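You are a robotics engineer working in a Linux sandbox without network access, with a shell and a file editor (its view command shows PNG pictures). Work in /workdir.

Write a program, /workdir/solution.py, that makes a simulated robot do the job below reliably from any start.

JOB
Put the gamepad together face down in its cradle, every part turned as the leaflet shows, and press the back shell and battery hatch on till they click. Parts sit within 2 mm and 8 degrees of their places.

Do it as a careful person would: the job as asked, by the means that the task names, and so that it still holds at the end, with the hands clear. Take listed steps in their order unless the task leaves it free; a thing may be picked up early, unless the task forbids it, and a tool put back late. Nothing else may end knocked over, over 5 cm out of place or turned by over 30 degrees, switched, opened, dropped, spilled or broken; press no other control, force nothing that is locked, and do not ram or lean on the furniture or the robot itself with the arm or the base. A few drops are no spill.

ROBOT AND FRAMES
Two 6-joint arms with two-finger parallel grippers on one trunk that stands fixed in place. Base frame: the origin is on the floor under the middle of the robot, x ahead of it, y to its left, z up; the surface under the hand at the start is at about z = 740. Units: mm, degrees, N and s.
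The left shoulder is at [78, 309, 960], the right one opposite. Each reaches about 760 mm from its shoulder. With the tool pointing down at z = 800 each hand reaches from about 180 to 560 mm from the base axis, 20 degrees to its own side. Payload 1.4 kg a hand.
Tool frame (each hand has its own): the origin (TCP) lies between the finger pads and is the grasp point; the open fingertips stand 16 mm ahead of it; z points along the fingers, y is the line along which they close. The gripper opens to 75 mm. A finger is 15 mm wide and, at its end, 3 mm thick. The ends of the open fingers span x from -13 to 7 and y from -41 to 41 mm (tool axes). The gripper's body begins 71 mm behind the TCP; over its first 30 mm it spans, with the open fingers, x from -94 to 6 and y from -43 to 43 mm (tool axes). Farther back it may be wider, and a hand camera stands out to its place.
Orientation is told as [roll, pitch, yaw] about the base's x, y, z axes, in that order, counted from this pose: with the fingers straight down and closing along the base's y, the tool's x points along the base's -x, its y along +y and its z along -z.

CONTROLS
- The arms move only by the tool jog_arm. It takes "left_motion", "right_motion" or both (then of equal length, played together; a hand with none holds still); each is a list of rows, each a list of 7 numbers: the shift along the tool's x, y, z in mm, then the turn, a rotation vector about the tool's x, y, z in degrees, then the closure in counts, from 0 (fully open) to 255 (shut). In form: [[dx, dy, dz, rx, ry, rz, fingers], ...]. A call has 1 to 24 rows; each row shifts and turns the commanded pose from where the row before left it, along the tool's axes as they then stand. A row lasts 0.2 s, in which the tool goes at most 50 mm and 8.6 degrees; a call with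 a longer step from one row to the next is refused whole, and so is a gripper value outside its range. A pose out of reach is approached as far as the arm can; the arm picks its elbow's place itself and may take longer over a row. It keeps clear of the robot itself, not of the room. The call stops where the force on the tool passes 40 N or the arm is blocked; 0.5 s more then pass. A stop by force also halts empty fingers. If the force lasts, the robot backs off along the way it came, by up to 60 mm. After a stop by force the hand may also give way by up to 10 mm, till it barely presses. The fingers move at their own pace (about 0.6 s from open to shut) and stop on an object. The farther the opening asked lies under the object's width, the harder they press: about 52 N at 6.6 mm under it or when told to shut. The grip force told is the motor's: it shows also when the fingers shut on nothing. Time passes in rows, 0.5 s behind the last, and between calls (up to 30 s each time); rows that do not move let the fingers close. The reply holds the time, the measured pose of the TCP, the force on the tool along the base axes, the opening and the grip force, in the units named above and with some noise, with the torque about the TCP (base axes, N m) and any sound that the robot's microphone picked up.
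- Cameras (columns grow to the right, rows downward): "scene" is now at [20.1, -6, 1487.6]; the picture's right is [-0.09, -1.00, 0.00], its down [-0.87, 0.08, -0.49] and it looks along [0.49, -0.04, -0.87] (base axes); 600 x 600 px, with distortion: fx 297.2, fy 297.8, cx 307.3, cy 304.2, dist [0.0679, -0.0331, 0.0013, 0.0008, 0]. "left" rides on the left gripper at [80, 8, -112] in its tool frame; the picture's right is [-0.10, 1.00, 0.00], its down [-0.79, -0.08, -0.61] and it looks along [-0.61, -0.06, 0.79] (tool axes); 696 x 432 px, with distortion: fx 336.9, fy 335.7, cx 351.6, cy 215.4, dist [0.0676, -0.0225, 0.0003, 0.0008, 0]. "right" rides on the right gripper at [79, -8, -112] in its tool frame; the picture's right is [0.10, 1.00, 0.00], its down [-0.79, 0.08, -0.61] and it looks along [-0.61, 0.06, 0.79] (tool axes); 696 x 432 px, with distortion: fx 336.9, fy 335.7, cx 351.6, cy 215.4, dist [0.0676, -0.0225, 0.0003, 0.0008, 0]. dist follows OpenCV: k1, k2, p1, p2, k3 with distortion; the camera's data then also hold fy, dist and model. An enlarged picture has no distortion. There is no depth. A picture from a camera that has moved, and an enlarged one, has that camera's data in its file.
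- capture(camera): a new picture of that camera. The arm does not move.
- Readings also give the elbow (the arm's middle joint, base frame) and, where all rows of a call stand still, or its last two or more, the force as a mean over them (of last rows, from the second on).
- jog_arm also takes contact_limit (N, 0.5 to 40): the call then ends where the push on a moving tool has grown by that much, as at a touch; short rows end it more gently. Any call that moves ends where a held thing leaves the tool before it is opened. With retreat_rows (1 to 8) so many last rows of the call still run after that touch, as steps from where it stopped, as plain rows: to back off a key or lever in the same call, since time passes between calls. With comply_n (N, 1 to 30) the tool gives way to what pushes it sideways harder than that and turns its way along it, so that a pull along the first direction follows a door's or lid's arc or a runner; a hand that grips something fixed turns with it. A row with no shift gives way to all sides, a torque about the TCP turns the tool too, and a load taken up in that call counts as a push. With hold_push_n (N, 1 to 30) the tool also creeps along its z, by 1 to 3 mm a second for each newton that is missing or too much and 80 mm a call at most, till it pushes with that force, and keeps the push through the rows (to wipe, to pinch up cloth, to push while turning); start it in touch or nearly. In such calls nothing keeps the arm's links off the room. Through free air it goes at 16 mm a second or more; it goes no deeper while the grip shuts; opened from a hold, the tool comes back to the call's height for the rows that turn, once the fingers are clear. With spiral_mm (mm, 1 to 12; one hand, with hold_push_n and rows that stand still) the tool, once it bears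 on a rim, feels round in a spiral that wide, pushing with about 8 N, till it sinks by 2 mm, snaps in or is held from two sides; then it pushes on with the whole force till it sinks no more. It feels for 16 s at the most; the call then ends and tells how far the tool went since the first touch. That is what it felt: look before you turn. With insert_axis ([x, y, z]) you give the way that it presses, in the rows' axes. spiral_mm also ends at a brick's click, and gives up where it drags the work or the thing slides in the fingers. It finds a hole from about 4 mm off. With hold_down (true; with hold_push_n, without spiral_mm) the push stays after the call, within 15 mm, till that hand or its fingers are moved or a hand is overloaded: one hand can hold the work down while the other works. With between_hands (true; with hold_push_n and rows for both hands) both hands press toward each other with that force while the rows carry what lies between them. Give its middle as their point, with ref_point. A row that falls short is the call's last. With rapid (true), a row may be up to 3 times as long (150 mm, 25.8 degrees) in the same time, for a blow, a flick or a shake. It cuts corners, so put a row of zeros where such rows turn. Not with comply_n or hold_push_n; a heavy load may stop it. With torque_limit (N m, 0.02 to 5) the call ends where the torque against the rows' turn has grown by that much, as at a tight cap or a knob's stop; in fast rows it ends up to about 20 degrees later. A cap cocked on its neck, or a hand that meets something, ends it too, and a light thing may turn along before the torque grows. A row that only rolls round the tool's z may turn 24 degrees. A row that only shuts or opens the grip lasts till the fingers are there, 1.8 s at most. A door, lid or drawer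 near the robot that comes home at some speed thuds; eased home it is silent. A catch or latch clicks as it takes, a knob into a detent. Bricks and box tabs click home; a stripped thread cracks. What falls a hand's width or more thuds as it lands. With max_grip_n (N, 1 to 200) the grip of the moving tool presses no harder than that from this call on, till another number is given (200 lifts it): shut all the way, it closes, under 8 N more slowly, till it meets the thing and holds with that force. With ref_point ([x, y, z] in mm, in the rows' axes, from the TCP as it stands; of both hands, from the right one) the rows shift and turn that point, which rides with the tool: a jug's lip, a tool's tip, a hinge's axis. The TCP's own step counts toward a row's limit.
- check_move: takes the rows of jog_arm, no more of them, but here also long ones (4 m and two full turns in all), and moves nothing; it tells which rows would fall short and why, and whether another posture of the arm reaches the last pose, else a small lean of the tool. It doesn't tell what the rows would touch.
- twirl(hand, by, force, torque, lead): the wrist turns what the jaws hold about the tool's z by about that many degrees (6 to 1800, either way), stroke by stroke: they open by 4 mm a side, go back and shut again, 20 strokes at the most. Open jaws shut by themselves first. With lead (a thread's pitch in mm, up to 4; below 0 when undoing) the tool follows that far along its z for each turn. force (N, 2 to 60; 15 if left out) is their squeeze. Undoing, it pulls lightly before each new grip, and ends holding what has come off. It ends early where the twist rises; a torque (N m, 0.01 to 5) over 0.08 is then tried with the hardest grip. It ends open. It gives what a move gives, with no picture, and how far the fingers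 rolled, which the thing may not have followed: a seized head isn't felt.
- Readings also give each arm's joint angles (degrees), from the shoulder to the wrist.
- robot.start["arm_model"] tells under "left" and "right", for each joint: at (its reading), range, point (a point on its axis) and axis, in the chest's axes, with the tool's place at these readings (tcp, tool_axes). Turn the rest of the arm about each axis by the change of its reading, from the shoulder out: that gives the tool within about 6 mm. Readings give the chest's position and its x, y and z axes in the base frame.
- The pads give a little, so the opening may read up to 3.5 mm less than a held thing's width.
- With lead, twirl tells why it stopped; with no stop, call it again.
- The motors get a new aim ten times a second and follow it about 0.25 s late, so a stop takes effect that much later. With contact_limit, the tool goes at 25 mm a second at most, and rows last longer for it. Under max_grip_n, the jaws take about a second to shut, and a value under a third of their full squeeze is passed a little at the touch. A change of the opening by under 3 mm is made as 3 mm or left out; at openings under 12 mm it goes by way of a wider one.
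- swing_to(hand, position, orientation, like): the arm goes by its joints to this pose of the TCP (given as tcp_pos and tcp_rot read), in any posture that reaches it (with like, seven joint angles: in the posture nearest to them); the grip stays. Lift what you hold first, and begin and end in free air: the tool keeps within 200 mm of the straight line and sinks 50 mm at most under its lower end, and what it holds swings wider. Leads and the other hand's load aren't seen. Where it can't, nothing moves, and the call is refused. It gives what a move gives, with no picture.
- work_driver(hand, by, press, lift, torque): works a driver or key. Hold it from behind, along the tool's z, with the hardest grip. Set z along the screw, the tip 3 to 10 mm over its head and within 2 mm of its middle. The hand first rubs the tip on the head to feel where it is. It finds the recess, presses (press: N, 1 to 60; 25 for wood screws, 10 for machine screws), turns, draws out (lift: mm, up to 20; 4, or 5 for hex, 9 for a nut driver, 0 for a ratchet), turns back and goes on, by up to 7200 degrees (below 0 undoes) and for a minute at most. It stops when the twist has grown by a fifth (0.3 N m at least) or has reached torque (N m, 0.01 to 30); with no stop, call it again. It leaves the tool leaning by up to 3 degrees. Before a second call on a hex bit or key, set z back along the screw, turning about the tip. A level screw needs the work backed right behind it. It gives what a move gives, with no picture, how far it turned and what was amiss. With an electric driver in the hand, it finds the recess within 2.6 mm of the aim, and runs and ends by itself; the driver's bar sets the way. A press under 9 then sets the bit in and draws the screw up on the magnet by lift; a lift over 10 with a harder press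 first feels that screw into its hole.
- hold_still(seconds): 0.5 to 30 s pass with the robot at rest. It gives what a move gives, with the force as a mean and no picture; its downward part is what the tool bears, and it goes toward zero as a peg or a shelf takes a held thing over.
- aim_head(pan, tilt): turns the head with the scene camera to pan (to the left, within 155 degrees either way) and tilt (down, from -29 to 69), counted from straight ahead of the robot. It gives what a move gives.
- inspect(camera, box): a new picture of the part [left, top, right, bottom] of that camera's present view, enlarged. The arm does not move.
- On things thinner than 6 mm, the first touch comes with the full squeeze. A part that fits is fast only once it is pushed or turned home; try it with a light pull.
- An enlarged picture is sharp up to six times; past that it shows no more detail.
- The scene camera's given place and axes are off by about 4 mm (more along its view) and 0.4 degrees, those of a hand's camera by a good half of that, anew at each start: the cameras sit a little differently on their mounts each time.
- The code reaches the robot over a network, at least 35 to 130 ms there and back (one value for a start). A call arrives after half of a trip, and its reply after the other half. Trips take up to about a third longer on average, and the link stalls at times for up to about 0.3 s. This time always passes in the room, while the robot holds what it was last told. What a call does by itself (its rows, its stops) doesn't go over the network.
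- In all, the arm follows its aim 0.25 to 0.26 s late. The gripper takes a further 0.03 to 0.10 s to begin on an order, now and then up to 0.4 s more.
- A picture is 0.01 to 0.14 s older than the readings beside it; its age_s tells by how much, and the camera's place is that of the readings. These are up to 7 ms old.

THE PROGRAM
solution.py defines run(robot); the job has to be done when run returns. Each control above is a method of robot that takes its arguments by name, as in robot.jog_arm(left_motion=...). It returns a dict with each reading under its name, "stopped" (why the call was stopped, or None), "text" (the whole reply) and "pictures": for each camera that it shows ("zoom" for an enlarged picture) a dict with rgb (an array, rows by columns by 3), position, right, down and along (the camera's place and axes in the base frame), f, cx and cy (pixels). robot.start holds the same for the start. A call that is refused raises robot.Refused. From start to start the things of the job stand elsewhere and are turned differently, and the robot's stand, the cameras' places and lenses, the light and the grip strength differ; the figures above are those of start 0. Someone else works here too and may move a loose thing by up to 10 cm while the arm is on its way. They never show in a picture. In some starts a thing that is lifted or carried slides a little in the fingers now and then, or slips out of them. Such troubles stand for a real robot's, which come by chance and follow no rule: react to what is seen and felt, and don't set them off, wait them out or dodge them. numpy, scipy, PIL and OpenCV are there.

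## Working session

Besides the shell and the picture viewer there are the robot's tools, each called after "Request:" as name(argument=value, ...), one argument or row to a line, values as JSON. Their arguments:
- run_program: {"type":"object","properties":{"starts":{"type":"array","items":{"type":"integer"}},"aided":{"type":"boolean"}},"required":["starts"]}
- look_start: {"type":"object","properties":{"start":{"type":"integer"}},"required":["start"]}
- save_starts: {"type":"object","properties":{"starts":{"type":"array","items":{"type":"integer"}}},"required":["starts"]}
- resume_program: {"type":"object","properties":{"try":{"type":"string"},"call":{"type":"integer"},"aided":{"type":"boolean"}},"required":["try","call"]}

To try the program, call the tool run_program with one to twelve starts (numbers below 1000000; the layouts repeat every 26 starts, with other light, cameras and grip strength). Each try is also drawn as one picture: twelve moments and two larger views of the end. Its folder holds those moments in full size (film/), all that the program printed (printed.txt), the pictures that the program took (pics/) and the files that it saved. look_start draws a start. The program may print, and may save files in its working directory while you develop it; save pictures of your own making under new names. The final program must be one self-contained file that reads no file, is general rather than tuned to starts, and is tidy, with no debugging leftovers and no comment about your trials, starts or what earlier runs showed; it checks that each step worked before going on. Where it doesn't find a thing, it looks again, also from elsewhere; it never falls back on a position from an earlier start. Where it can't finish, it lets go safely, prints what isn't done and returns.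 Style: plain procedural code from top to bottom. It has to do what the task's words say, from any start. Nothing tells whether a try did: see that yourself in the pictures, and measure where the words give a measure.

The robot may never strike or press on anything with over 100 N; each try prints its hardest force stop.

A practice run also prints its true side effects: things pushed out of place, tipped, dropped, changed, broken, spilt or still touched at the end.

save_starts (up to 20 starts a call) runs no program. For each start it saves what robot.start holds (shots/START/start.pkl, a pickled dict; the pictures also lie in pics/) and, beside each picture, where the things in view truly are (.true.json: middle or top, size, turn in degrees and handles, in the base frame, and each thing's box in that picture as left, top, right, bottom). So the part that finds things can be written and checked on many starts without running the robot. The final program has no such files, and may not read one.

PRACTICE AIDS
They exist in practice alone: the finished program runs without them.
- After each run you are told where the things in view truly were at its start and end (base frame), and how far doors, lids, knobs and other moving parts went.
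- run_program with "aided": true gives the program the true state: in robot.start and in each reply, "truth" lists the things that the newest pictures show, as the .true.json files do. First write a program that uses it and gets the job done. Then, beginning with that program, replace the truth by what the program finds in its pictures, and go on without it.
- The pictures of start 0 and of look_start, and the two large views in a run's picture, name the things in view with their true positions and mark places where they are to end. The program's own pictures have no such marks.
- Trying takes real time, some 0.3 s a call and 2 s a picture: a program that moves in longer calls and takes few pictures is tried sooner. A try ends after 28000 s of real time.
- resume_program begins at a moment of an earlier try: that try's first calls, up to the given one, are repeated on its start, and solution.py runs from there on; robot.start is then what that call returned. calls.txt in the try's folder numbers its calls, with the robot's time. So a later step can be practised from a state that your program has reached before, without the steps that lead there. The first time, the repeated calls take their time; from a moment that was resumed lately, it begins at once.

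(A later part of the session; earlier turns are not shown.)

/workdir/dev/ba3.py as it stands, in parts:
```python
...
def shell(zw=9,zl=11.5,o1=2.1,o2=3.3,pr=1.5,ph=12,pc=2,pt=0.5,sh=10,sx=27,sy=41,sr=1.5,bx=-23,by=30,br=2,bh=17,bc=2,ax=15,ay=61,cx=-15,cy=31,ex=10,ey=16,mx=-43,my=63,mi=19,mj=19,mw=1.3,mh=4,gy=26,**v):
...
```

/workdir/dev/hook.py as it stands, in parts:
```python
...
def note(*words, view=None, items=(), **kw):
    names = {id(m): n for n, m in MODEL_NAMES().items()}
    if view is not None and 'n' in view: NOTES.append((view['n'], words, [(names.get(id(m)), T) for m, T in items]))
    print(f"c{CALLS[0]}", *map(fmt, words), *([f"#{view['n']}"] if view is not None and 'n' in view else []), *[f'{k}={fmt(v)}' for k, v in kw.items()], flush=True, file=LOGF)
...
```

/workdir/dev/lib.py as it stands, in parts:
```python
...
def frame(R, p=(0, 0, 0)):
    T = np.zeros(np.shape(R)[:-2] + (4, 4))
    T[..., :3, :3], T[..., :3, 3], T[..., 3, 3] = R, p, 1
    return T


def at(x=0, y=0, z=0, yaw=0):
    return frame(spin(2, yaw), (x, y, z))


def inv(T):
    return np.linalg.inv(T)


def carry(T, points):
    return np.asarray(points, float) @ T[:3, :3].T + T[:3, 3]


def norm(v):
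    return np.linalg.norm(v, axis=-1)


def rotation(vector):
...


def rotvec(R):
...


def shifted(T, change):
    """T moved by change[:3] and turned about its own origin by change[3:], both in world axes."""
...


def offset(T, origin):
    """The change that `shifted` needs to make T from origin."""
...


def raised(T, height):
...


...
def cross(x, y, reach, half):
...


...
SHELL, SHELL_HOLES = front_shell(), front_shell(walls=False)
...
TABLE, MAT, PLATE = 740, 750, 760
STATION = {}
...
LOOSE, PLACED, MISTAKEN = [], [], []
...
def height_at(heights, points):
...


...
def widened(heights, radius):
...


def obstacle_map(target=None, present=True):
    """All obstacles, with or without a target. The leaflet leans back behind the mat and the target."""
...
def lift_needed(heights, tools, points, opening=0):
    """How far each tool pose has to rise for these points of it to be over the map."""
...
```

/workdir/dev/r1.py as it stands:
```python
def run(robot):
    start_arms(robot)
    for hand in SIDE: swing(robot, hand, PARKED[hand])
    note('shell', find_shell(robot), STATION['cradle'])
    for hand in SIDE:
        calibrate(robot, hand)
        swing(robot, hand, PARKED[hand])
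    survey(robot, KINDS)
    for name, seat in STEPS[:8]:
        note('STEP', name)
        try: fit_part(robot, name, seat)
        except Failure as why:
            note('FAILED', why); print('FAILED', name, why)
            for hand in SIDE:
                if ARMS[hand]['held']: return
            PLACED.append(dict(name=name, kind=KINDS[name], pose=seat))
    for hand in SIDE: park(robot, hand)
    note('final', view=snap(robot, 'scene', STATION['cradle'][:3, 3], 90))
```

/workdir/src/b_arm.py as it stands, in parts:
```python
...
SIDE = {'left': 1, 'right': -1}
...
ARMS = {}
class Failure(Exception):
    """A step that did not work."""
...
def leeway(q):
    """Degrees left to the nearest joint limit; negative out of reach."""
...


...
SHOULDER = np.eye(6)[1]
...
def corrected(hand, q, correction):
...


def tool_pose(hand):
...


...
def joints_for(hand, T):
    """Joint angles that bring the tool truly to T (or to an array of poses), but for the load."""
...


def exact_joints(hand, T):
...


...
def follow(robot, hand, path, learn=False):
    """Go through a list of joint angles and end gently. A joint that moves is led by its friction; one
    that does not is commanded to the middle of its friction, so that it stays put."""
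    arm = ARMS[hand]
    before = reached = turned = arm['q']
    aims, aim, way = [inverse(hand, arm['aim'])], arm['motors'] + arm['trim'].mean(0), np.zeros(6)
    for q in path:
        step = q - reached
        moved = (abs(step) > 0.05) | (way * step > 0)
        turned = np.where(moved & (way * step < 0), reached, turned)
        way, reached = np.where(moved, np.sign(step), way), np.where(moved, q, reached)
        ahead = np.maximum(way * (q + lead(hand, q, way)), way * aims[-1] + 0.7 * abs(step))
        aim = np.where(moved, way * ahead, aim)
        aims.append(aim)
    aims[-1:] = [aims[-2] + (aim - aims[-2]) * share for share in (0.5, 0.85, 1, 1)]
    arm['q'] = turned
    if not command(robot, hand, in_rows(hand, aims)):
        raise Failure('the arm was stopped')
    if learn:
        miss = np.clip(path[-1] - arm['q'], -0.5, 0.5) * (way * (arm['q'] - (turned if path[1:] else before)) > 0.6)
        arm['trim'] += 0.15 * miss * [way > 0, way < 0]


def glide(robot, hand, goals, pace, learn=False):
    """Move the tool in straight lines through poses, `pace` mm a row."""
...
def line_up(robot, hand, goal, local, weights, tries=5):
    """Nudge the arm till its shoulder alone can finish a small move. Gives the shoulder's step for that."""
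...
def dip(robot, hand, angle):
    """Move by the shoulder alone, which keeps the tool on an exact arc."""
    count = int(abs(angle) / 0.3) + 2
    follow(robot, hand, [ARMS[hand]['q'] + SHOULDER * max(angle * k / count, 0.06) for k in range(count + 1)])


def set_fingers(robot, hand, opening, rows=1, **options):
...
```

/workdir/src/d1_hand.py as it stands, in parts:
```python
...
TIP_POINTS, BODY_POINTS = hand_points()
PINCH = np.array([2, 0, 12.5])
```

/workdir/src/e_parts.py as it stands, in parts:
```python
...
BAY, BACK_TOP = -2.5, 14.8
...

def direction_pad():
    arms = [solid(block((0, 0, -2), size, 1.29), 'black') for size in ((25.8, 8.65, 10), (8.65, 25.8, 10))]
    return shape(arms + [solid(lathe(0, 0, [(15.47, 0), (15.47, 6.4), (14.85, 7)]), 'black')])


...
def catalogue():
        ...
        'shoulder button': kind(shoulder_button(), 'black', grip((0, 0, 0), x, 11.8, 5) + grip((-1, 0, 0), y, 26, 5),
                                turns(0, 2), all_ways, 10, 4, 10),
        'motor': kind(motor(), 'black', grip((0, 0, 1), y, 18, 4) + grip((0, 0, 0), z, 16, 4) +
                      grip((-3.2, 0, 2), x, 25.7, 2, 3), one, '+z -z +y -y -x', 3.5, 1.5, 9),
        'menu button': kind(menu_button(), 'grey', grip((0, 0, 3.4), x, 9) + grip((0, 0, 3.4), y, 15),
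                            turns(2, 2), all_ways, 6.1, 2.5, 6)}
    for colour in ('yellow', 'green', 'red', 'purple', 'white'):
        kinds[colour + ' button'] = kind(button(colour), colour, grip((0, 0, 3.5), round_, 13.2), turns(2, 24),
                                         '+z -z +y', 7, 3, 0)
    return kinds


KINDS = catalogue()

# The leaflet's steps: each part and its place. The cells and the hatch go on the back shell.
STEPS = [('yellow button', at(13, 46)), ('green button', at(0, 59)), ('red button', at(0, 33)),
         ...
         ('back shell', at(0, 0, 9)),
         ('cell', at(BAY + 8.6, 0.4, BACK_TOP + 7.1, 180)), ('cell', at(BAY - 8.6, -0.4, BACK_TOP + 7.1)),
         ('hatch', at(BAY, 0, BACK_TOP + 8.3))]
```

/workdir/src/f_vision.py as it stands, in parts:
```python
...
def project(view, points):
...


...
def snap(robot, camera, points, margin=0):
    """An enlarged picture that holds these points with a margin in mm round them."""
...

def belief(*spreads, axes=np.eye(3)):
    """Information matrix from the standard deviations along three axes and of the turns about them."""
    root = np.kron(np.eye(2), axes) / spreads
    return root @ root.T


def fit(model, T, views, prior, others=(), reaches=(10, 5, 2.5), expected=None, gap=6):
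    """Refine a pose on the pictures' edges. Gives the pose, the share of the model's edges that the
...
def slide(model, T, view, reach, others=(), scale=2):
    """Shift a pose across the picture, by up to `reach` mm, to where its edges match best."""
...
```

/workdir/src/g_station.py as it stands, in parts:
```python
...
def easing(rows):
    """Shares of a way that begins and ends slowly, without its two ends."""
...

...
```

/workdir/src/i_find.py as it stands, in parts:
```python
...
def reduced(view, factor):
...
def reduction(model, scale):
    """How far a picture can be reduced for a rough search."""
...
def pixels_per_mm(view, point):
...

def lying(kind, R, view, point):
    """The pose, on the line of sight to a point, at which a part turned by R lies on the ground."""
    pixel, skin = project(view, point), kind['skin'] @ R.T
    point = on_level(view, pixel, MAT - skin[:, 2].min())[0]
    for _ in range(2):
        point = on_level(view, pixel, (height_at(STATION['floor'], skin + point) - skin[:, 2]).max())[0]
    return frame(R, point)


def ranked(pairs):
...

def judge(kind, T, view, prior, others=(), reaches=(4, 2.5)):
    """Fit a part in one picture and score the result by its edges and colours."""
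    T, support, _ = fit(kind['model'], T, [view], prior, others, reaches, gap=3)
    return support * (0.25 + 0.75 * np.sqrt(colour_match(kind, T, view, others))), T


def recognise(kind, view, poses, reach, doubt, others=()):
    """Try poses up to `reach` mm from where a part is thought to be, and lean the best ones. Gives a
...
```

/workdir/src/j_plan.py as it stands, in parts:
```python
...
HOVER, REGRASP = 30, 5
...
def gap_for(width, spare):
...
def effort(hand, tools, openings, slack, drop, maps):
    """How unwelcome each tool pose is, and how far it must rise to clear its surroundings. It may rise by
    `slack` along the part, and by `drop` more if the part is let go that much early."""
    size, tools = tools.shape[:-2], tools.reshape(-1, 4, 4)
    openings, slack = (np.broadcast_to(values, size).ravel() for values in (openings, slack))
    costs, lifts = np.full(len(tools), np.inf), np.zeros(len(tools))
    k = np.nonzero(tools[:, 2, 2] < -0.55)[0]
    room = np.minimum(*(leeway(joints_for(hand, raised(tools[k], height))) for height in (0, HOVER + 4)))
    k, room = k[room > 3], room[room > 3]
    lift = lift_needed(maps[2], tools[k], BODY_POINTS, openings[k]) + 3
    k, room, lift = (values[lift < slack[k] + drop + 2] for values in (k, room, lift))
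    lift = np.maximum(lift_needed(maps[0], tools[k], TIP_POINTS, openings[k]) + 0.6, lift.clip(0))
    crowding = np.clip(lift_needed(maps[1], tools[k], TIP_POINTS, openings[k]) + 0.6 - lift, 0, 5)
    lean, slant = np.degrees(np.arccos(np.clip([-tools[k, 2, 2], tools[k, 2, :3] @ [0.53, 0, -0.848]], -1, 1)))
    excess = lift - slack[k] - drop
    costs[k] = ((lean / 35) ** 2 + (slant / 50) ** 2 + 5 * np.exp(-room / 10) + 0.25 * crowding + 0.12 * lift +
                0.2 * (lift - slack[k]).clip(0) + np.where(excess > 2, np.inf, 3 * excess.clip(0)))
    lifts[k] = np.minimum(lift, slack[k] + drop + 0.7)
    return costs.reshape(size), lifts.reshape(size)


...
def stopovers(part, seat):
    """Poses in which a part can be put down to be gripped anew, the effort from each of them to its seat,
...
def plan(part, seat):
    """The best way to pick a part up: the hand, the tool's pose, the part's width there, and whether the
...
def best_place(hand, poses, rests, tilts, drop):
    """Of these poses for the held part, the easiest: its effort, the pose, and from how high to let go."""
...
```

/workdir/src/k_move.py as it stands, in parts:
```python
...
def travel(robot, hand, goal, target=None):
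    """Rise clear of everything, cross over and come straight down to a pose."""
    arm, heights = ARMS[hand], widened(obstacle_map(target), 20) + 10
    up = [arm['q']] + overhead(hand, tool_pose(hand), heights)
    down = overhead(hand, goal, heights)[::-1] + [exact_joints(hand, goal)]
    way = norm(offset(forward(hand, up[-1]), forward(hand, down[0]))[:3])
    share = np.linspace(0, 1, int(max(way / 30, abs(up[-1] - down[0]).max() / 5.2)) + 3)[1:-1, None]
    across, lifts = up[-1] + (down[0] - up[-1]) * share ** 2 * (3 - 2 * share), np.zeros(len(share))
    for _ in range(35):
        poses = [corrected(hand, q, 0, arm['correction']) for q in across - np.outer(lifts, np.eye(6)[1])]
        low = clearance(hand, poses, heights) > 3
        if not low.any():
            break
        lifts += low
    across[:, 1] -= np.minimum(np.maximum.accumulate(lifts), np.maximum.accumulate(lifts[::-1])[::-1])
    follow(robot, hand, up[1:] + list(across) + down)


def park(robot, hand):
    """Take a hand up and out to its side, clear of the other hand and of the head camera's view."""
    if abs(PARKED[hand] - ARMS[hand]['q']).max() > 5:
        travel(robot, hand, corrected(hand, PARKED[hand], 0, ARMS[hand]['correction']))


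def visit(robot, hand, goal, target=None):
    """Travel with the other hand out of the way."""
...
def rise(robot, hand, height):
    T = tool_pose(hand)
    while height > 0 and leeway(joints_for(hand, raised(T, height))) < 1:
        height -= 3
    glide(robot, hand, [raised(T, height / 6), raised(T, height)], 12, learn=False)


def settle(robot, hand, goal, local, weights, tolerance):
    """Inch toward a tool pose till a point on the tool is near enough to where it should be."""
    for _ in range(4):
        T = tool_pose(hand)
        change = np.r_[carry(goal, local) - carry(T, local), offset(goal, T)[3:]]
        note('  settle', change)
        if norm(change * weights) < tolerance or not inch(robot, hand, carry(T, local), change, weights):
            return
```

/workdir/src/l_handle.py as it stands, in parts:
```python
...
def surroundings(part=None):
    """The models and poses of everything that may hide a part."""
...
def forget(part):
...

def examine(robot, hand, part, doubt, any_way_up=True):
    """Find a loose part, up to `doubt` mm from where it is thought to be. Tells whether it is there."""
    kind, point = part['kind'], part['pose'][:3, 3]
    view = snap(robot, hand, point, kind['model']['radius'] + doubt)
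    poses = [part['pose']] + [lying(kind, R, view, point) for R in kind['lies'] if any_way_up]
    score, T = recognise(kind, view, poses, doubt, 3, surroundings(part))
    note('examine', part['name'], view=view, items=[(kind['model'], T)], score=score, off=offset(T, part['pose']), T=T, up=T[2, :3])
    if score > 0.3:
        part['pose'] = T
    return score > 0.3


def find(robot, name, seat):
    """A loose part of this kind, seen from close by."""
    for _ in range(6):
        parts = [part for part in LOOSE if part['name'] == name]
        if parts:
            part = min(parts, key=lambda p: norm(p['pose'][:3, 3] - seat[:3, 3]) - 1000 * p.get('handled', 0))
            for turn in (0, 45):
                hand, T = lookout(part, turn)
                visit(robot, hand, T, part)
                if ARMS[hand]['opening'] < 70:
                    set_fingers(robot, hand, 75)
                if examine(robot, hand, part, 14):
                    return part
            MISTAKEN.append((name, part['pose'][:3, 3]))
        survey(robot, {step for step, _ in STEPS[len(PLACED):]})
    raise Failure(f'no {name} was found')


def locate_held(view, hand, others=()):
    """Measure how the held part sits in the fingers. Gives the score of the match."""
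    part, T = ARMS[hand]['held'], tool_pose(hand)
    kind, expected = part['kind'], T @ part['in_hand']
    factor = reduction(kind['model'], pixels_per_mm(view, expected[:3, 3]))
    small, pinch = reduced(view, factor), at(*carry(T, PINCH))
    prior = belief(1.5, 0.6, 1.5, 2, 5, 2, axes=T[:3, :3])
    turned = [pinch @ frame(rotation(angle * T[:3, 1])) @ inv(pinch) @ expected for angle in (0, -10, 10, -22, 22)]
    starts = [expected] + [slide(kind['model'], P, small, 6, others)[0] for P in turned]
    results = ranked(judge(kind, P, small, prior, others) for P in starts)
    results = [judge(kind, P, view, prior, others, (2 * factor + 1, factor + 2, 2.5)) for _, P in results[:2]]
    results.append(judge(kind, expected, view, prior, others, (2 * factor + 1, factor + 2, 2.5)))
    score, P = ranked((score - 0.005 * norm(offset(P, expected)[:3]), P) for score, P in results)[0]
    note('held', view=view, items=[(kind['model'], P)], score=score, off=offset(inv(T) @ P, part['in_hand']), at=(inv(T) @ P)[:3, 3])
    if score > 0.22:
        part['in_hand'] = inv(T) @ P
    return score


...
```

```bash
cd /workdir; python3 - <<'EOF'
s=open('src/b_arm.py').read()
s=s.replace("before = reached = turned = arm['q']","reached = turned = arm['q']").replace("(arm['q'] - (turned if path[1:] else before))","(arm['q'] - turned)")
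s=s.replace("""    count = int(abs(angle) / 0.3) + 2
    follow(robot, hand, [ARMS[hand]['q'] + SHOULDER * max(angle * k / count, 0.06) for k in range(count + 1)])
""","""    follow(robot, hand, list(ARMS[hand]['q'] + np.linspace(0, angle * SHOULDER, int(abs(angle) / 0.25) + 2)[1:]))


def on_arc(hand, T, height):
    \"\"\"The pose that is so much higher than T on the shoulder's arc.\"\"\"
    angle = np.degrees(height / norm(T[:2, 3] - [80, 300 * SIDE[hand]]))
    return corrected(hand, exact_joints(hand, T) - angle * SHOULDER, ARMS[hand]['correction'])
""")
open('src/b_arm.py','w').write(s)

s=open('src/k_move.py').read()
s=s.replace("""    share = np.linspace(0, 1, int(max(way / 30, abs(up[-1] - down[0]).max() / 5.2)) + 3)[1:-1, None]
    across, lifts = up[-1] + (down[0] - up[-1]) * share ** 2 * (3 - 2 * share), np.zeros(len(share))
""","""    across = up[-1] + (down[0] - up[-1]) * easing(max(way / 30, abs(up[-1] - down[0]).max() / 5.2))
    lifts = np.zeros(len(across))
""")
s=s.replace("corrected(hand, q, 0, arm['correction']) for q in across - np.outer(lifts, np.eye(6)[1])","corrected(hand, q, arm['correction']) for q in across - np.outer(lifts, SHOULDER)")
s=s.replace("list(across) + down)","list(across) + down, learn=True)").replace("PARKED[hand], 0, ARMS","PARKED[hand], ARMS")
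s=s.replace("], 12, learn=False)","], 12)")
s=s[:s.index("def settle")]
open('src/k_move.py','w').write(s)

s=open('src/f_vision.py').read()
s=s.replace('''def belief(*spreads, axes=np.eye(3)):
    """Information matrix from the standard deviations along three axes and of the turns about them."""
    root = np.kron(np.eye(2), axes) / spreads
    return root @ root.T
''','''def belief(*spreads, axes=np.eye(3), pivot=(0, 0, 0)):
    """Information matrix from the standard deviations along three axes and of the turns about them."""
    root = np.kron(np.eye(2), axes) / spreads
    root[3:, :3] = np.radians(np.cross(pivot, root[:3, :3].T)).T
    return root @ root.T
''')
open('src/f_vision.py','w').write(s)

s=open('src/i_find.py').read()
s=s.replace("def lying(kind, R, view, point):","def lying(kind, R, view, point, floor=None):")
s=s.replace("""    pixel, skin = project(view, point), kind['skin'] @ R.T
""","""    pixel, skin, floor = project(view, point), kind['skin'] @ R.T, STATION['floor'] if floor is None else floor
""").replace("height_at(STATION['floor'], skin + point)","height_at(floor, skin + point)")
s=s.replace("""def judge(kind, T, view, prior, others=(), reaches=(4, 2.5)):""","""def judge(kind, T, view, prior, others=(), reaches=(4, 2.5), expected=None):""")
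s=s.replace("fit(kind['model'], T, [view], prior, others, reaches, gap=3)","fit(kind['model'], T, [view], prior, others, reaches, expected, gap=3)")
open('src/i_find.py','w').write(s)

s=open('src/e_parts.py').read()
s=s.replace('''def direction_pad():''','''def direction_pad(disc_drawn=True):''').replace("(14.85, 7)]), 'black')])","(14.85, 7)]), 'black', disc_drawn)])")
s=s.replace("""                                         '+z -z +y', 7, 3, 0)
""","""                                         '+z -z +y', 7, 3, 0)
    # The direction pad's cross shows under its disc only in a slanting view.
    pad = kinds['direction pad']
    pad['cost'] = pad['cost'] + 20 * np.maximum(abs(pad['grasps'][:, 2, :3] @ SIGHT) - 0.62, 0)
""")
s=s.replace("KINDS = catalogue()","KINDS, CROSS = catalogue(), direction_pad(disc_drawn=False)")
s=s.replace("# The leaflet's steps: each part and its place. The cells and the hatch go on the back shell.","# The leaflet's steps: each part and its place.")
s=s.replace("BACK_TOP + 7.1","9 + BACK_TOP + 7.1").replace("BACK_TOP + 8.3))]","9 + BACK_TOP + 8.3))]")
open('src/e_parts.py','w').write(s)

s=open('src/d1_hand.py').read()
s=s.replace("PINCH = np.array([2, 0, 12.5])","PINCH, SIGHT = np.array([2, 0, 12.5]), np.array([-0.53, 0, 0.848])")
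open('src/d1_hand.py','w').write(s)

s=open('src/j_plan.py').read()
s=s.replace("""    room = np.minimum(*(leeway(joints_for(hand, raised(tools[k], height))) for height in (0, HOVER + 4)))
    k, room = k[room > 3], room[room > 3]
    lift = lift_needed(maps[2], tools[k], BODY_POINTS, openings[k]) + 3
    k, room, lift = (values[lift < slack[k] + drop + 2] for values in (k, room, lift))
""","""    q = joints_for(hand, tools[k])
    room = np.minimum(leeway(q), leeway(joints_for(hand, raised(tools[k], HOVER + 4))))
    k, strain = k[room > 3], 5 * np.exp(-room[room > 3] / 10) + 0.04 * (70 - q[room > 3, 2]).clip(0)
    lift = lift_needed(maps[2], tools[k], BODY_POINTS, openings[k]) + 3
    k, strain, lift = (values[lift < slack[k] + drop + 2] for values in (k, strain, lift))
""").replace("+ 5 * np.exp(-room / 10) + 0.25","+ strain + 0.25").replace("tools[k, 2, :3] @ [0.53, 0, -0.848]","-tools[k, 2, :3] @ SIGHT")
open('src/j_plan.py','w').write(s)

s=open('src/l_handle.py').read()
a=s.index("def examine"); b=s.index("def find(")
s=s[:a]+'''def grounded(part, T, view, score):
    """A part's size tells its distance and its tilt only roughly, so set it onto what bears it."""
    kind = part['kind']
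    ups = (kind['lies'][:, 2] @ kind['symmetries'][:, :3, :3]).reshape(-1, 3) @ T[:3, :3].T
    tilt = np.degrees(np.cross(ups[ups[:, 2].argmax()], [0, 0, 1]))
    floors = -widened(-STATION['floor'], 2), widened(obstacle_map(part, False), 1)
    if norm(tilt) < 10:
        flats = [lying(kind, rotation(tilt) @ T[:3, :3], view, T[:3, 3], floor) for floor in floors + (None,)]
        flat = min(flats, key=lambda P: abs(P[2, 3] - T[2, 3]))
        flat_score, flat = judge(kind, flat, view, belief(2, 2, 0.1, 0.2, 0.2, 10), surroundings(part), (8, 4, 2.5))
        note('  flat', score=flat_score, free=score, tilt=tilt, dz=flat[2, 3] - T[2, 3])
        if flat_score > 0.88 * score:
            return flat
    low, high = (lying(kind, T[:3, :3], view, T[:3, 3], floor) for floor in floors)
    return sorted([low, T, high], key=lambda P: P[2, 3])[1]


def examine(robot, hand, part, doubt, any_way_up=True):
    """Find a loose part, up to `doubt` mm from where it is thought to be. Tells whether it is there."""
    kind, point = part['kind'], part['pose'][:3, 3]
    view = snap(robot, hand, point, kind['model']['radius'] + doubt)
    poses = [part['pose']] + [lying(kind, R, view, point) for R in kind['lies'] if any_way_up]
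    score, T = recognise(kind, view, poses, doubt, 3, surroundings(part))
    if score > 0.3:
        T = grounded(part, T, view, score)
    note('examine', part['name'], view=view, items=[(kind['model'], T)], score=score, off=offset(T, part['pose']), T=T, up=T[2, :3])
    if score > 0.3:
        part['pose'] = T
    return score > 0.3


'''+s[b:]
a=s.index("def locate_held")
s=s[:a]+'''def cross_turn(view, T, others):
    """By how much the direction pad's cross is turned from a pose that fits its disc."""
    prior = belief(0.1, 0.1, 0.1, 0.2, 0.2, 3, axes=T[:3, :3])
    fits = [fit(CROSS, T @ at(yaw=yaw), [view], prior, others, (6, 3), gap=3) for yaw in range(-42, 48, 6)]
    P, support, _ = max(fits, key=lambda f: f[1])
    note('  cross', view=view, items=[(CROSS, P)], supports=np.array([f[1] for f in fits]), turn=rotvec((inv(T) @ P)[:3, :3])[2])
    return at(yaw=rotvec((inv(T) @ P)[:3, :3])[2] if support > 0.3 else 0)


def locate_held(view, hand, others=()):
    """Measure how the held part sits in the fingers. What the picture cannot tell is taken from how it was
    gripped, unless it has clearly slid."""
    part, T = ARMS[hand]['held'], tool_pose(hand)
    kind, last = part['kind'], T @ part['in_hand']
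    factor = reduction(kind['model'], pixels_per_mm(view, last[:3, 3]))
    small, pinch, reaches = reduced(view, factor), at(*carry(T, PINCH)), (2 * factor + 1, factor + 2, 2.5)
    firm, loose = (belief(*spreads, axes=T[:3, :3], pivot=pinch[:3, 3] - last[:3, 3])
                   for spreads in ((0.8, 0.4, 0.5, 0.8, 2, 0.8), (2, 0.6, 2, 1.5, 8, 1.5)))
    starts = [last, slide(kind['model'], last, small, 1.5, others)[0]]
    score, P = ranked(judge(kind, P, view, firm, others, reaches, T @ part['gripped']) for P in starts)[0]
    turned = [pinch @ frame(rotation(angle * T[:3, 1])) @ inv(pinch) @ last for angle in (0, -10, 10, -22, 22)]
    results = ranked(judge(kind, slide(kind['model'], Q, small, 8, others)[0], small, loose, others) for Q in turned)
    free_score, Q = ranked(judge(kind, Q, view, loose, others, reaches) for _, Q in results[:2])[0]
    note('held', view=view, items=[(kind['model'], P)], score=score, off=offset(inv(T) @ P, part['gripped']), free=free_score, slid=offset(inv(T) @ Q, part['gripped']))
    if free_score > 1.2 * score + 0.03:
        score, P, part['gripped'] = free_score, Q, inv(T) @ Q
        note('SLID')
    if score < 0.15 or ARMS[hand]['opening'] < part['width'] - 5:
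        raise Failure(f'the {part["name"]} is not in the fingers')
    turn = cross_turn(view, P, others) if part['name'] == 'direction pad' else at()
    part.update(in_hand=inv(T) @ P @ turn, gripped=part['gripped'] @ turn)


def locate_base(view, doubt, others):
    """Refine the pose of the front shell, on the back shell once that is on."""
    model, local, hiding = SHELL, at(), [(part['kind']['model'], STATION['shell'] @ part['pose']) for part in PLACED]
    for k, part in enumerate(PLACED):
        if part['name'] == 'back shell':
            model, local, hiding = part['kind']['model'], part['pose'], hiding[k + 1:]
    expected = STATION['shell'] @ local
    prior, others = belief(doubt, doubt, min(doubt, 1), 0.2, 0.2, 0.3), hiding + others
    scale = pixels_per_mm(view, expected[:3, 3])
    starts = [expected, slide(model, expected, view, 2 + 2 * doubt, others, max(1, round(scale / 3)))[0]]
    fits = [fit(model, T, [view], prior, others, (max(0.8 * scale, 4), 4, 2.5), expected) for T in starts]
    T, support, _ = max(fits, key=lambda f: f[1])
    note('base', view=view, items=[(model, T)], support=support, off=offset(T, expected), total=offset(T @ inv(local), STATION['cradle']))
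    if support > 0.25:
        STATION['shell'] = T @ inv(local)


# ---------------------------------------------------------------- picking and placing

def held_pose(hand):
    return tool_pose(hand) @ ARMS[hand]['held']['in_hand']


def pick(robot, part, seat):
    """Grip a part and lift it. Gives the hand, and whether the grasp suits the seat."""
    kind = part['kind']
    for look in range(4):
        hand, grasp, width, direct = plan(part, seat)
        change = offset(raised(grasp, HOVER), tool_pose(hand))
        if look and norm(change[:3]) < 10 and norm(change[3:]) < 17:
            break
        visit(robot, hand, raised(grasp, HOVER), part)
        set_fingers(robot, hand, 75)
        if not examine(robot, hand, part, 7, False):
            raise Failure(f'the {part["name"]} is not where it was')
    else:
        raise Failure(f'no grasp of the {part["name"]} was settled on')
    arm, weights = ARMS[hand], np.array([0.4, 0.4, 0.4, 0.05, 0.05, 0.05])
    set_fingers(robot, hand, gap_for(width, 6))
    glide(robot, hand, [raised(grasp, 20), raised(grasp, 14)], 6, learn=True)
    line_up(robot, hand, raised(grasp, 14), PINCH, weights / 2, 2)
    glide(robot, hand, [on_arc(hand, grasp, 2.5)], 4, learn=True)
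    for _ in range(3):
        angle = line_up(robot, hand, grasp, PINCH, weights, 2)
        if angle < 0.08:
            break
        dip(robot, hand, angle)
    view = snap(robot, hand, part['pose'][:3, 3], kind['model']['radius'] + 5)
    note('before closing', view=view, items=[(kind['model'], part['pose'])], off=offset(tool_pose(hand), grasp))
    nominal, actual = inv(grasp) @ part['pose'], inv(tool_pose(hand)) @ part['pose']
    gripped = shifted(nominal, offset(actual, nominal) * [1, 0, 1, 0, 1, 0])
    set_fingers(robot, hand, 0, max_grip_n=kind['force'])
    note('closed', arm['opening'], width, force=arm['reply'][hand + '_grip_force'])
    part.update(in_hand=gripped, gripped=gripped, width=width, handled=1)
    if not width - 4.5 < arm['opening'] < width + 2.5:
        let_go(robot, hand, part)
        raise Failure(f'the fingers did not close on the {part["name"]}')
    forget(part)
    arm['held'] = part
    rise(robot, hand, HOVER)
    check_held(robot, hand)
    return hand, direct


def check_held(robot, hand):
    radius = ARMS[hand]['held']['kind']['model']['radius']
    locate_held(snap(robot, hand, held_pose(hand)[:3, 3], radius + 8), hand)


def let_go(robot, hand, part):
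    """Open the fingers just enough, and take them straight up."""
    arm = ARMS[hand]
    if arm['held']:
        part['pose'], arm['held'] = held_pose(hand), None
        LOOSE.append(part)
    set_fingers(robot, hand, gap_for(max(part['width'], arm['opening']), 3.5), rows=2)
    rise(robot, hand, HOVER)
    set_fingers(robot, hand, 75)


def sink(robot, hand, level_of, lift):
    """Lower the held part straight down till it is `lift` over a pose, or will go no further."""
    for _ in range(3):
        way = held_pose(hand)[2, 3] - level_of[2, 3] - lift
        note('  sink', way)
        if way < 0.7:
            return
        glide(robot, hand, [raised(tool_pose(hand), -min(way, 12))], 2.5)


def put_down(robot, hand, seat):
    """Lay the held part on the mat so that it can be gripped better."""
    part = ARMS[hand]['held']
    poses, rests, _ = stopovers(part, seat)
    cost, pose, lift = best_place(hand, poses, rests.clip(0, 100), (-10, -5, 0, 5, 10), 3)
    if np.isinf(cost):
        raise Failure(f'there is no place to put the {part["name"]} down')
    lift = max(lift, MAT + 0.3 - carry(pose, part['kind']['skin'])[:, 2].min())
    note('put down', cost=cost, pose=pose, lift=lift)
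    visit(robot, hand, raised(pose, lift + 12) @ inv(part['in_hand']))
    check_held(robot, hand)
    sink(robot, hand, pose, lift)
    let_go(robot, hand, part)


def observe(robot, hand, seat, doubt):
    """Measure the held part and the shell in one picture."""
    model, T = ARMS[hand]['held']['kind']['model'], held_pose(hand)
    view = snap(robot, hand, [T[:3, 3], (STATION['shell'] @ seat)[:3, 3]], max(model['radius'] + 6, 22))
    locate_base(view, doubt, [(model, T)])
    locate_held(view, hand, surroundings()[1:])
    note('observed', offset(held_pose(hand), STATION['shell'] @ seat))


def insert(robot, hand, seat):
    """Lower the held part into its place, given in the shell's frame, and let it go."""
    part = ARMS[hand]['held']
    kind, entry = part['kind'], part['kind']['entry']
    cost, pose, lift = best_place(hand, (STATION['shell'] @ seat)[None], 0, (0,), kind['drop'] + 2)
    note('insert', part['name'], cost=cost, lift=lift, q=joints_for(hand, pose @ inv(part['in_hand'])))
    if np.isinf(cost):
        return False
    seat, lever = inv(STATION['shell']) @ pose, np.radians(kind['lever'])
    weights = np.array([1, 1, 1, 0.1 + lever / 3, 0.1 + lever / 3, 0.02 + lever])
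    tip = inv(seat)[:3, :3] @ [0, 0, kind['skin'][:, 2].min()]

    def goal(height):
        return at(*aside, height) @ STATION['shell'] @ seat @ inv(part['in_hand'])

    aside = 0, 0
    visit(robot, hand, goal(entry + 12))
    observe(robot, hand, seat, 2)
    for aside in ((0, 0), (0, 0), (1.2, 0), (-1.2, 0), (0, 1.2), (0, -1.2)):
        glide(robot, hand, [goal(entry + 8), on_arc(hand, goal(entry - 1), 5)], 4, learn=True)
        for _ in range(2):
            observe(robot, hand, seat, 0.7)
            angle = line_up(robot, hand, goal(entry - 1), carry(part['in_hand'], tip), weights)
        dip(robot, hand, angle + 0.15)
        note('dipped', offset(held_pose(hand), STATION['shell'] @ seat))
        sink(robot, hand, STATION['shell'] @ seat, lift)
        observe(robot, hand, seat, 0.7)
        if (held_pose(hand) - STATION['shell'] @ seat)[2, 3] < max(lift + 1.5, entry - 3):
            let_go(robot, hand, part)
            return True
        note('BLOCKED')
        rise(robot, hand, 10)
    return False


def check_seat(robot, hand, part, seat):
    """Whether a part that was let go lies in its place."""
    kind = part['kind']
    view = snap(robot, hand, (STATION['shell'] @ seat)[:3, 3], max(kind['model']['radius'] + 8, 22))
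    locate_base(view, 1, [(kind['model'], STATION['shell'] @ seat)])
    place = min(STATION['shell'] @ seat @ kind['symmetries'], key=lambda P: norm(offset(P, part['pose'])[3:]))
    score, T = recognise(kind, view, [place, raised(place, 4)], 6, 1, surroundings(part))
    home_score, P = judge(kind, place, view, belief(1, 1, 0.1, 0.5, 0.5, 3), surroundings(part), (10, 5, 2.5))
    note('SEAT', part['name'], view=view, items=[(kind['model'], P)], score=home_score, off=offset(P, place), free=score, free_off=offset(T, place))
    part['pose'] = T
    return home_score > max(0.75 * score, 0.2) and norm(offset(P, place)[:3]) < 1.6


def fit_part(robot, name, seat):
    for _ in range(5):
        STATION['shell'] = STATION['cradle']
        part = find(robot, name, STATION['shell'] @ seat)
        hand, direct = pick(robot, part, STATION['shell'] @ seat)
        if direct and insert(robot, hand, seat):
            if check_seat(robot, hand, part, seat):
                forget(part)
                PLACED.append(dict(part, pose=seat))
                return
            note('NOT SEATED')
        else:
            put_down(robot, hand, STATION['shell'] @ seat)
    raise Failure(f'the {name} could not be fitted')


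'''
open('src/l_handle.py','w').write(s)
EOF
sed -i 's/STEPS\[:8\]/STEPS[:17]/' dev/r1.py; dev/build.sh dev/r1.py; cd dev; python3 ts.py 0,2,5,7,8,9
```

```text
0: n=20 cands=25 10s |  | rej menu b0.38
2: n=20 cands=22 10s |  | rej 
5: n=20 cands=37 14s | motor sc0.44 d15 t90/41 | rej should0.43
7: n=20 cands=37 11s | green button sc0.40 d3 t90/90 | rej should0.42 should0.39
8: n=20 cands=41 13s |  | rej should0.40
9: n=20 cands=50 15s | menu button sc0.56 d2 t1/18 | rej should0.39 menu b0.47
```

Request:
run_program(
  starts=[2,3,4,6],
)

```text
start 2: the program ran to its end; ended at 1106 s after 681 calls; force stops 0; side effects: none; picture: runs/024_start2/film.png
truly, at the start (base frame, mm): pad button middle [243.0, 246.0, 747.0], turned 119.0 degrees; pad button middle [282.0, 138.0, 757.0], turned 91.0 degrees; pad button middle [406.0, 256.0, 757.0], turned -1.0 degrees; home button middle [464.0, 154.0, 757.0], turned 130.0 degrees; pad button middle [430.0, 122.0, 757.0], turned 1.0 degrees; menu button middle [312.0, 352.0, 757.0], turned 51.0 degrees; large contact pad middle [450.0, 295.0, 759.0], turned -82.0 degrees; shoulder button middle [442.0, 26.0, 756.0], turned 80.0 degrees; rumble motor middle [273.0, -152.0, 758.0], turned 5.0 degrees; menu button middle [457.0, 351.0, 757.0], turned -67.0 degrees; large contact pad middle [450.0, 225.0, 759.0], turned -102.0 degrees; shoulder button middle [495.0, 204.0, 756.0], turned 83.0 degrees; rumble motor middle [472.0, -148.0, 758.0], turned 105.0 degrees; direction pad middle [395.0, 338.0, 757.0], turned 22.0 degrees; small contact pad middle [515.0, 265.0, 759.0], turned -98.0 degrees; gamepad circuit board middle [500.0, 35.0, 760.0], turned -86.0 degrees
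truly, at the end (base frame, mm): pad button middle [202.0, 197.0, 747.0], turned 119.0 degrees; pad button middle [373.0, 103.0, 759.0], turned 153.0 degrees; pad button middle [359.0, 117.0, 759.0], turned -108.0 degrees; home button middle [381.0, 71.0, 759.0], turned 154.0 degrees; pad button middle [386.0, 117.0, 759.0], turned 10.0 degrees; menu button middle [367.0, 82.0, 759.0], turned -90.0 degrees; large contact pad middle [373.0, 24.0, 768.0], turned -90.0 degrees; shoulder button middle [403.0, 112.0, 765.0], turned -89.0 degrees; rumble motor middle [326.0, 133.0, 767.0], turned -90.0 degrees; menu button middle [367.0, 59.0, 759.0], turned -90.0 degrees; large contact pad middle [372.0, 116.0, 768.0], turned -90.0 degrees; shoulder button middle [402.0, 30.0, 765.0], turned -90.0 degrees; rumble motor middle [326.0, 8.0, 767.0], turned -90.0 degrees; direction pad middle [372.0, 24.0, 759.0], turned -90.0 degrees; small contact pad middle [373.0, 71.0, 768.0], turned -90.0 degrees; gamepad circuit board middle [368.0, 71.0, 774.0], turned -90.0 degrees
FAILED green button the green button is not where it was
FAILED red button the fingers did not close on the red button
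FAILED back shell the fingers did not close on the back shell
real 1222 cpu 93

start 3: the program ran to its end; ended at 414 s after 241 calls; force stops 0; side effects: gp menu1 is still touched; picture: runs/024_start3/film.png
truly, at the start (base frame, mm): pad button middle [361.0, 226.0, 757.0], turned 25.0 degrees; pad button middle [361.0, -4.0, 757.0], turned 169.0 degrees; pad button middle [604.0, 254.0, 757.0], turned -22.0 degrees; home button middle [492.0, 248.0, 757.0], turned -164.0 degrees; pad button middle [457.0, 247.0, 757.0], turned -177.0 degrees; menu button middle [417.0, 246.0, 757.0], turned 93.0 degrees; large contact pad middle [550.0, 195.0, 759.0], turned -82.0 degrees; shoulder button middle [603.0, 95.0, 756.0], turned 111.0 degrees; rumble motor middle [428.0, -333.0, 758.0], turned 30.0 degrees; menu button middle [445.0, 210.0, 759.0], turned -90.0 degrees; large contact pad middle [550.0, 125.0, 759.0], turned -102.0 degrees; shoulder button middle [585.0, 34.0, 756.0], turned -125.0 degrees; rumble motor middle [378.0, -237.0, 758.0], turned 4.0 degrees; direction pad middle [539.0, 266.0, 757.0], turned 4.0 degrees; small contact pad middle [615.0, 165.0, 759.0], turned -98.0 degrees; gamepad circuit board middle [600.0, -65.0, 760.0], turned -86.0 degrees
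truly, at the end (base frame, mm): pad button middle [472.0, 29.0, 759.0], turned -106.0 degrees; pad button middle [473.0, 3.0, 759.0], turned -159.0 degrees; pad button middle [459.0, 16.0, 759.0], turned 149.0 degrees; pad button middle [486.0, 16.0, 759.0], turned 35.0 degrees; menu button middle [417.0, 246.0, 757.0], turned 93.0 degrees; rumble motor middle [428.0, -333.0, 758.0], turned 30.0 degrees; menu button middle [469.0, -19.0, 773.0], turned -89.0 degrees; large contact pad middle [550.0, 125.0, 759.0], turned -102.0 degrees; shoulder button middle [585.0, 34.0, 756.0], turned -125.0 degrees; rumble motor middle [378.0, -237.0, 758.0], turned 4.0 degrees; gamepad circuit board middle [600.0, -65.0, 760.0], turned -86.0 degrees; penlight cell middle [506.0, -169.0, 757.0], turned 64.0 degrees; penlight cell middle [625.0, -179.0, 757.0], turned 99.0 degrees; gamepad back shell middle [603.0, -331.0, 760.0], turned 146.0 degrees; battery hatch middle [450.0, -275.0, 758.0], turned -10.0 degrees; gamepad front shell middle [453.0, -30.0, 767.0], turned -90.0 degrees
FAILED purple button the fingers did not close on the purple button
FAILED menu button a pose is out of reach
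real 410 cpu 41

start 4: the program ran to its end; ended at 381 s after 229 calls; force stops 0; side effects: gp menu0 is still touched; picture: runs/024_start4/film.png
truly, at the start (base frame, mm): pad button middle [344.0, -67.0, 747.0], turned -74.0 degrees; pad button middle [343.0, 166.0, 747.0], turned 120.0 degrees; pad button middle [537.0, -51.0, 757.0], turned -70.0 degrees; home button middle [618.0, -28.0, 757.0], turned 178.0 degrees; pad button middle [536.0, -15.0, 757.0], turned 106.0 degrees; menu button middle [411.0, 195.0, 757.0], turned 127.0 degrees; large contact pad middle [550.0, 145.0, 759.0], turned -82.0 degrees; shoulder button middle [531.0, 214.0, 756.0], turned -76.0 degrees; rumble motor middle [384.0, -262.0, 758.0], turned 16.0 degrees; menu button middle [623.0, 174.0, 757.0], turned -25.0 degrees; large contact pad middle [550.0, 75.0, 759.0], turned -102.0 degrees; shoulder button middle [620.0, 62.0, 756.0], turned -157.0 degrees; rumble motor middle [489.0, -301.0, 758.0], turned -165.0 degrees; direction pad middle [577.0, 211.0, 757.0], turned 64.0 degrees; small contact pad middle [615.0, 115.0, 759.0], turned -98.0 degrees; gamepad circuit board middle [600.0, -115.0, 760.0], turned -86.0 degrees
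truly, at the end (base frame, mm): pad button middle [473.0, -20.0, 759.0], turned -3.0 degrees; pad button middle [343.0, 166.0, 747.0], turned 120.0 degrees; pad button middle [459.0, -34.0, 759.0], turned 2.0 degrees; home button middle [618.0, -28.0, 757.0], turned 178.0 degrees; pad button middle [486.0, -33.0, 759.0], turned 36.0 degrees; menu button middle [456.0, -69.0, 771.0], turned 91.0 degrees; large contact pad middle [550.0, 145.0, 759.0], turned -82.0 degrees; rumble motor middle [384.0, -262.0, 758.0], turned 16.0 degrees; menu button middle [623.0, 174.0, 757.0], turned -25.0 degrees; large contact pad middle [550.0, 75.0, 759.0], turned -102.0 degrees; rumble motor middle [489.0, -301.0, 758.0], turned -165.0 degrees; gamepad circuit board middle [600.0, -115.0, 760.0], turned -86.0 degrees; penlight cell middle [450.0, -230.0, 758.0], turned -90.0 degrees; penlight cell middle [589.0, -238.0, 757.0], turned 17.0 degrees; gamepad back shell middle [604.0, -363.0, 760.0], turned 64.0 degrees; battery hatch middle [403.0, -388.0, 758.0], turned -141.0 degrees
FAILED red button the red button is not where it was
FAILED menu button a pose is out of reach
real 398 cpu 42

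start 6: the program ran to its end; ended at 1273 s after 802 calls; force stops 0; side effects: none; picture: runs/024_start6/film.png
truly, at the start (base frame, mm): pad button middle [328.0, 103.0, 757.0], turned 37.0 degrees; pad button middle [314.0, 317.0, 757.0], turned -128.0 degrees; pad button middle [491.0, 34.0, 757.0], turned -12.0 degrees; home button middle [395.0, 230.0, 757.0], turned -112.0 degrees; pad button middle [480.0, 85.0, 757.0], turned 85.0 degrees; menu button middle [316.0, 249.0, 757.0], turned 58.0 degrees; large contact pad middle [500.0, 245.0, 759.0], turned -82.0 degrees; shoulder button middle [520.0, 95.0, 756.0], turned -68.0 degrees; rumble motor middle [321.0, -100.0, 758.0], turned -171.0 degrees; menu button middle [549.0, 147.0, 757.0], turned 60.0 degrees; large contact pad middle [500.0, 175.0, 759.0], turned -102.0 degrees; shoulder button middle [417.0, 130.0, 756.0], turned 84.0 degrees; rumble motor middle [337.0, -157.0, 758.0], turned -132.0 degrees; direction pad middle [568.0, 306.0, 757.0], turned 63.0 degrees; small contact pad middle [565.0, 215.0, 759.0], turned -98.0 degrees; gamepad circuit board middle [550.0, -15.0, 760.0], turned -86.0 degrees
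truly, at the end (base frame, mm): pad button middle [422.0, 79.0, 759.0], turned 64.0 degrees; pad button middle [423.0, 53.0, 759.0], turned -80.0 degrees; pad button middle [409.0, 66.0, 759.0], turned -23.0 degrees; home button middle [432.0, 20.0, 759.0], turned -37.0 degrees; pad button middle [436.0, 66.0, 759.0], turned -117.0 degrees; menu button middle [417.0, 9.0, 759.0], turned -90.0 degrees; large contact pad middle [423.0, -27.0, 768.0], turned 0.0 degrees; shoulder button middle [453.0, 61.0, 765.0], turned -88.0 degrees; menu button middle [417.0, 31.0, 759.0], turned 90.0 degrees; large contact pad middle [422.0, 65.0, 768.0], turned 0.0 degrees; shoulder button middle [453.0, -21.0, 765.0], turned -88.0 degrees; direction pad middle [423.0, -26.0, 759.0], turned 90.0 degrees; gamepad circuit board middle [419.0, 20.0, 774.0], turned -90.0 degrees; penlight cell middle [400.0, -130.0, 758.0], turned -90.0 degrees; penlight cell middle [442.0, -130.0, 758.0], turned 90.0 degrees; gamepad back shell middle [403.0, 20.0, 780.0], turned -90.0 degrees
real 1503 cpu 135
```

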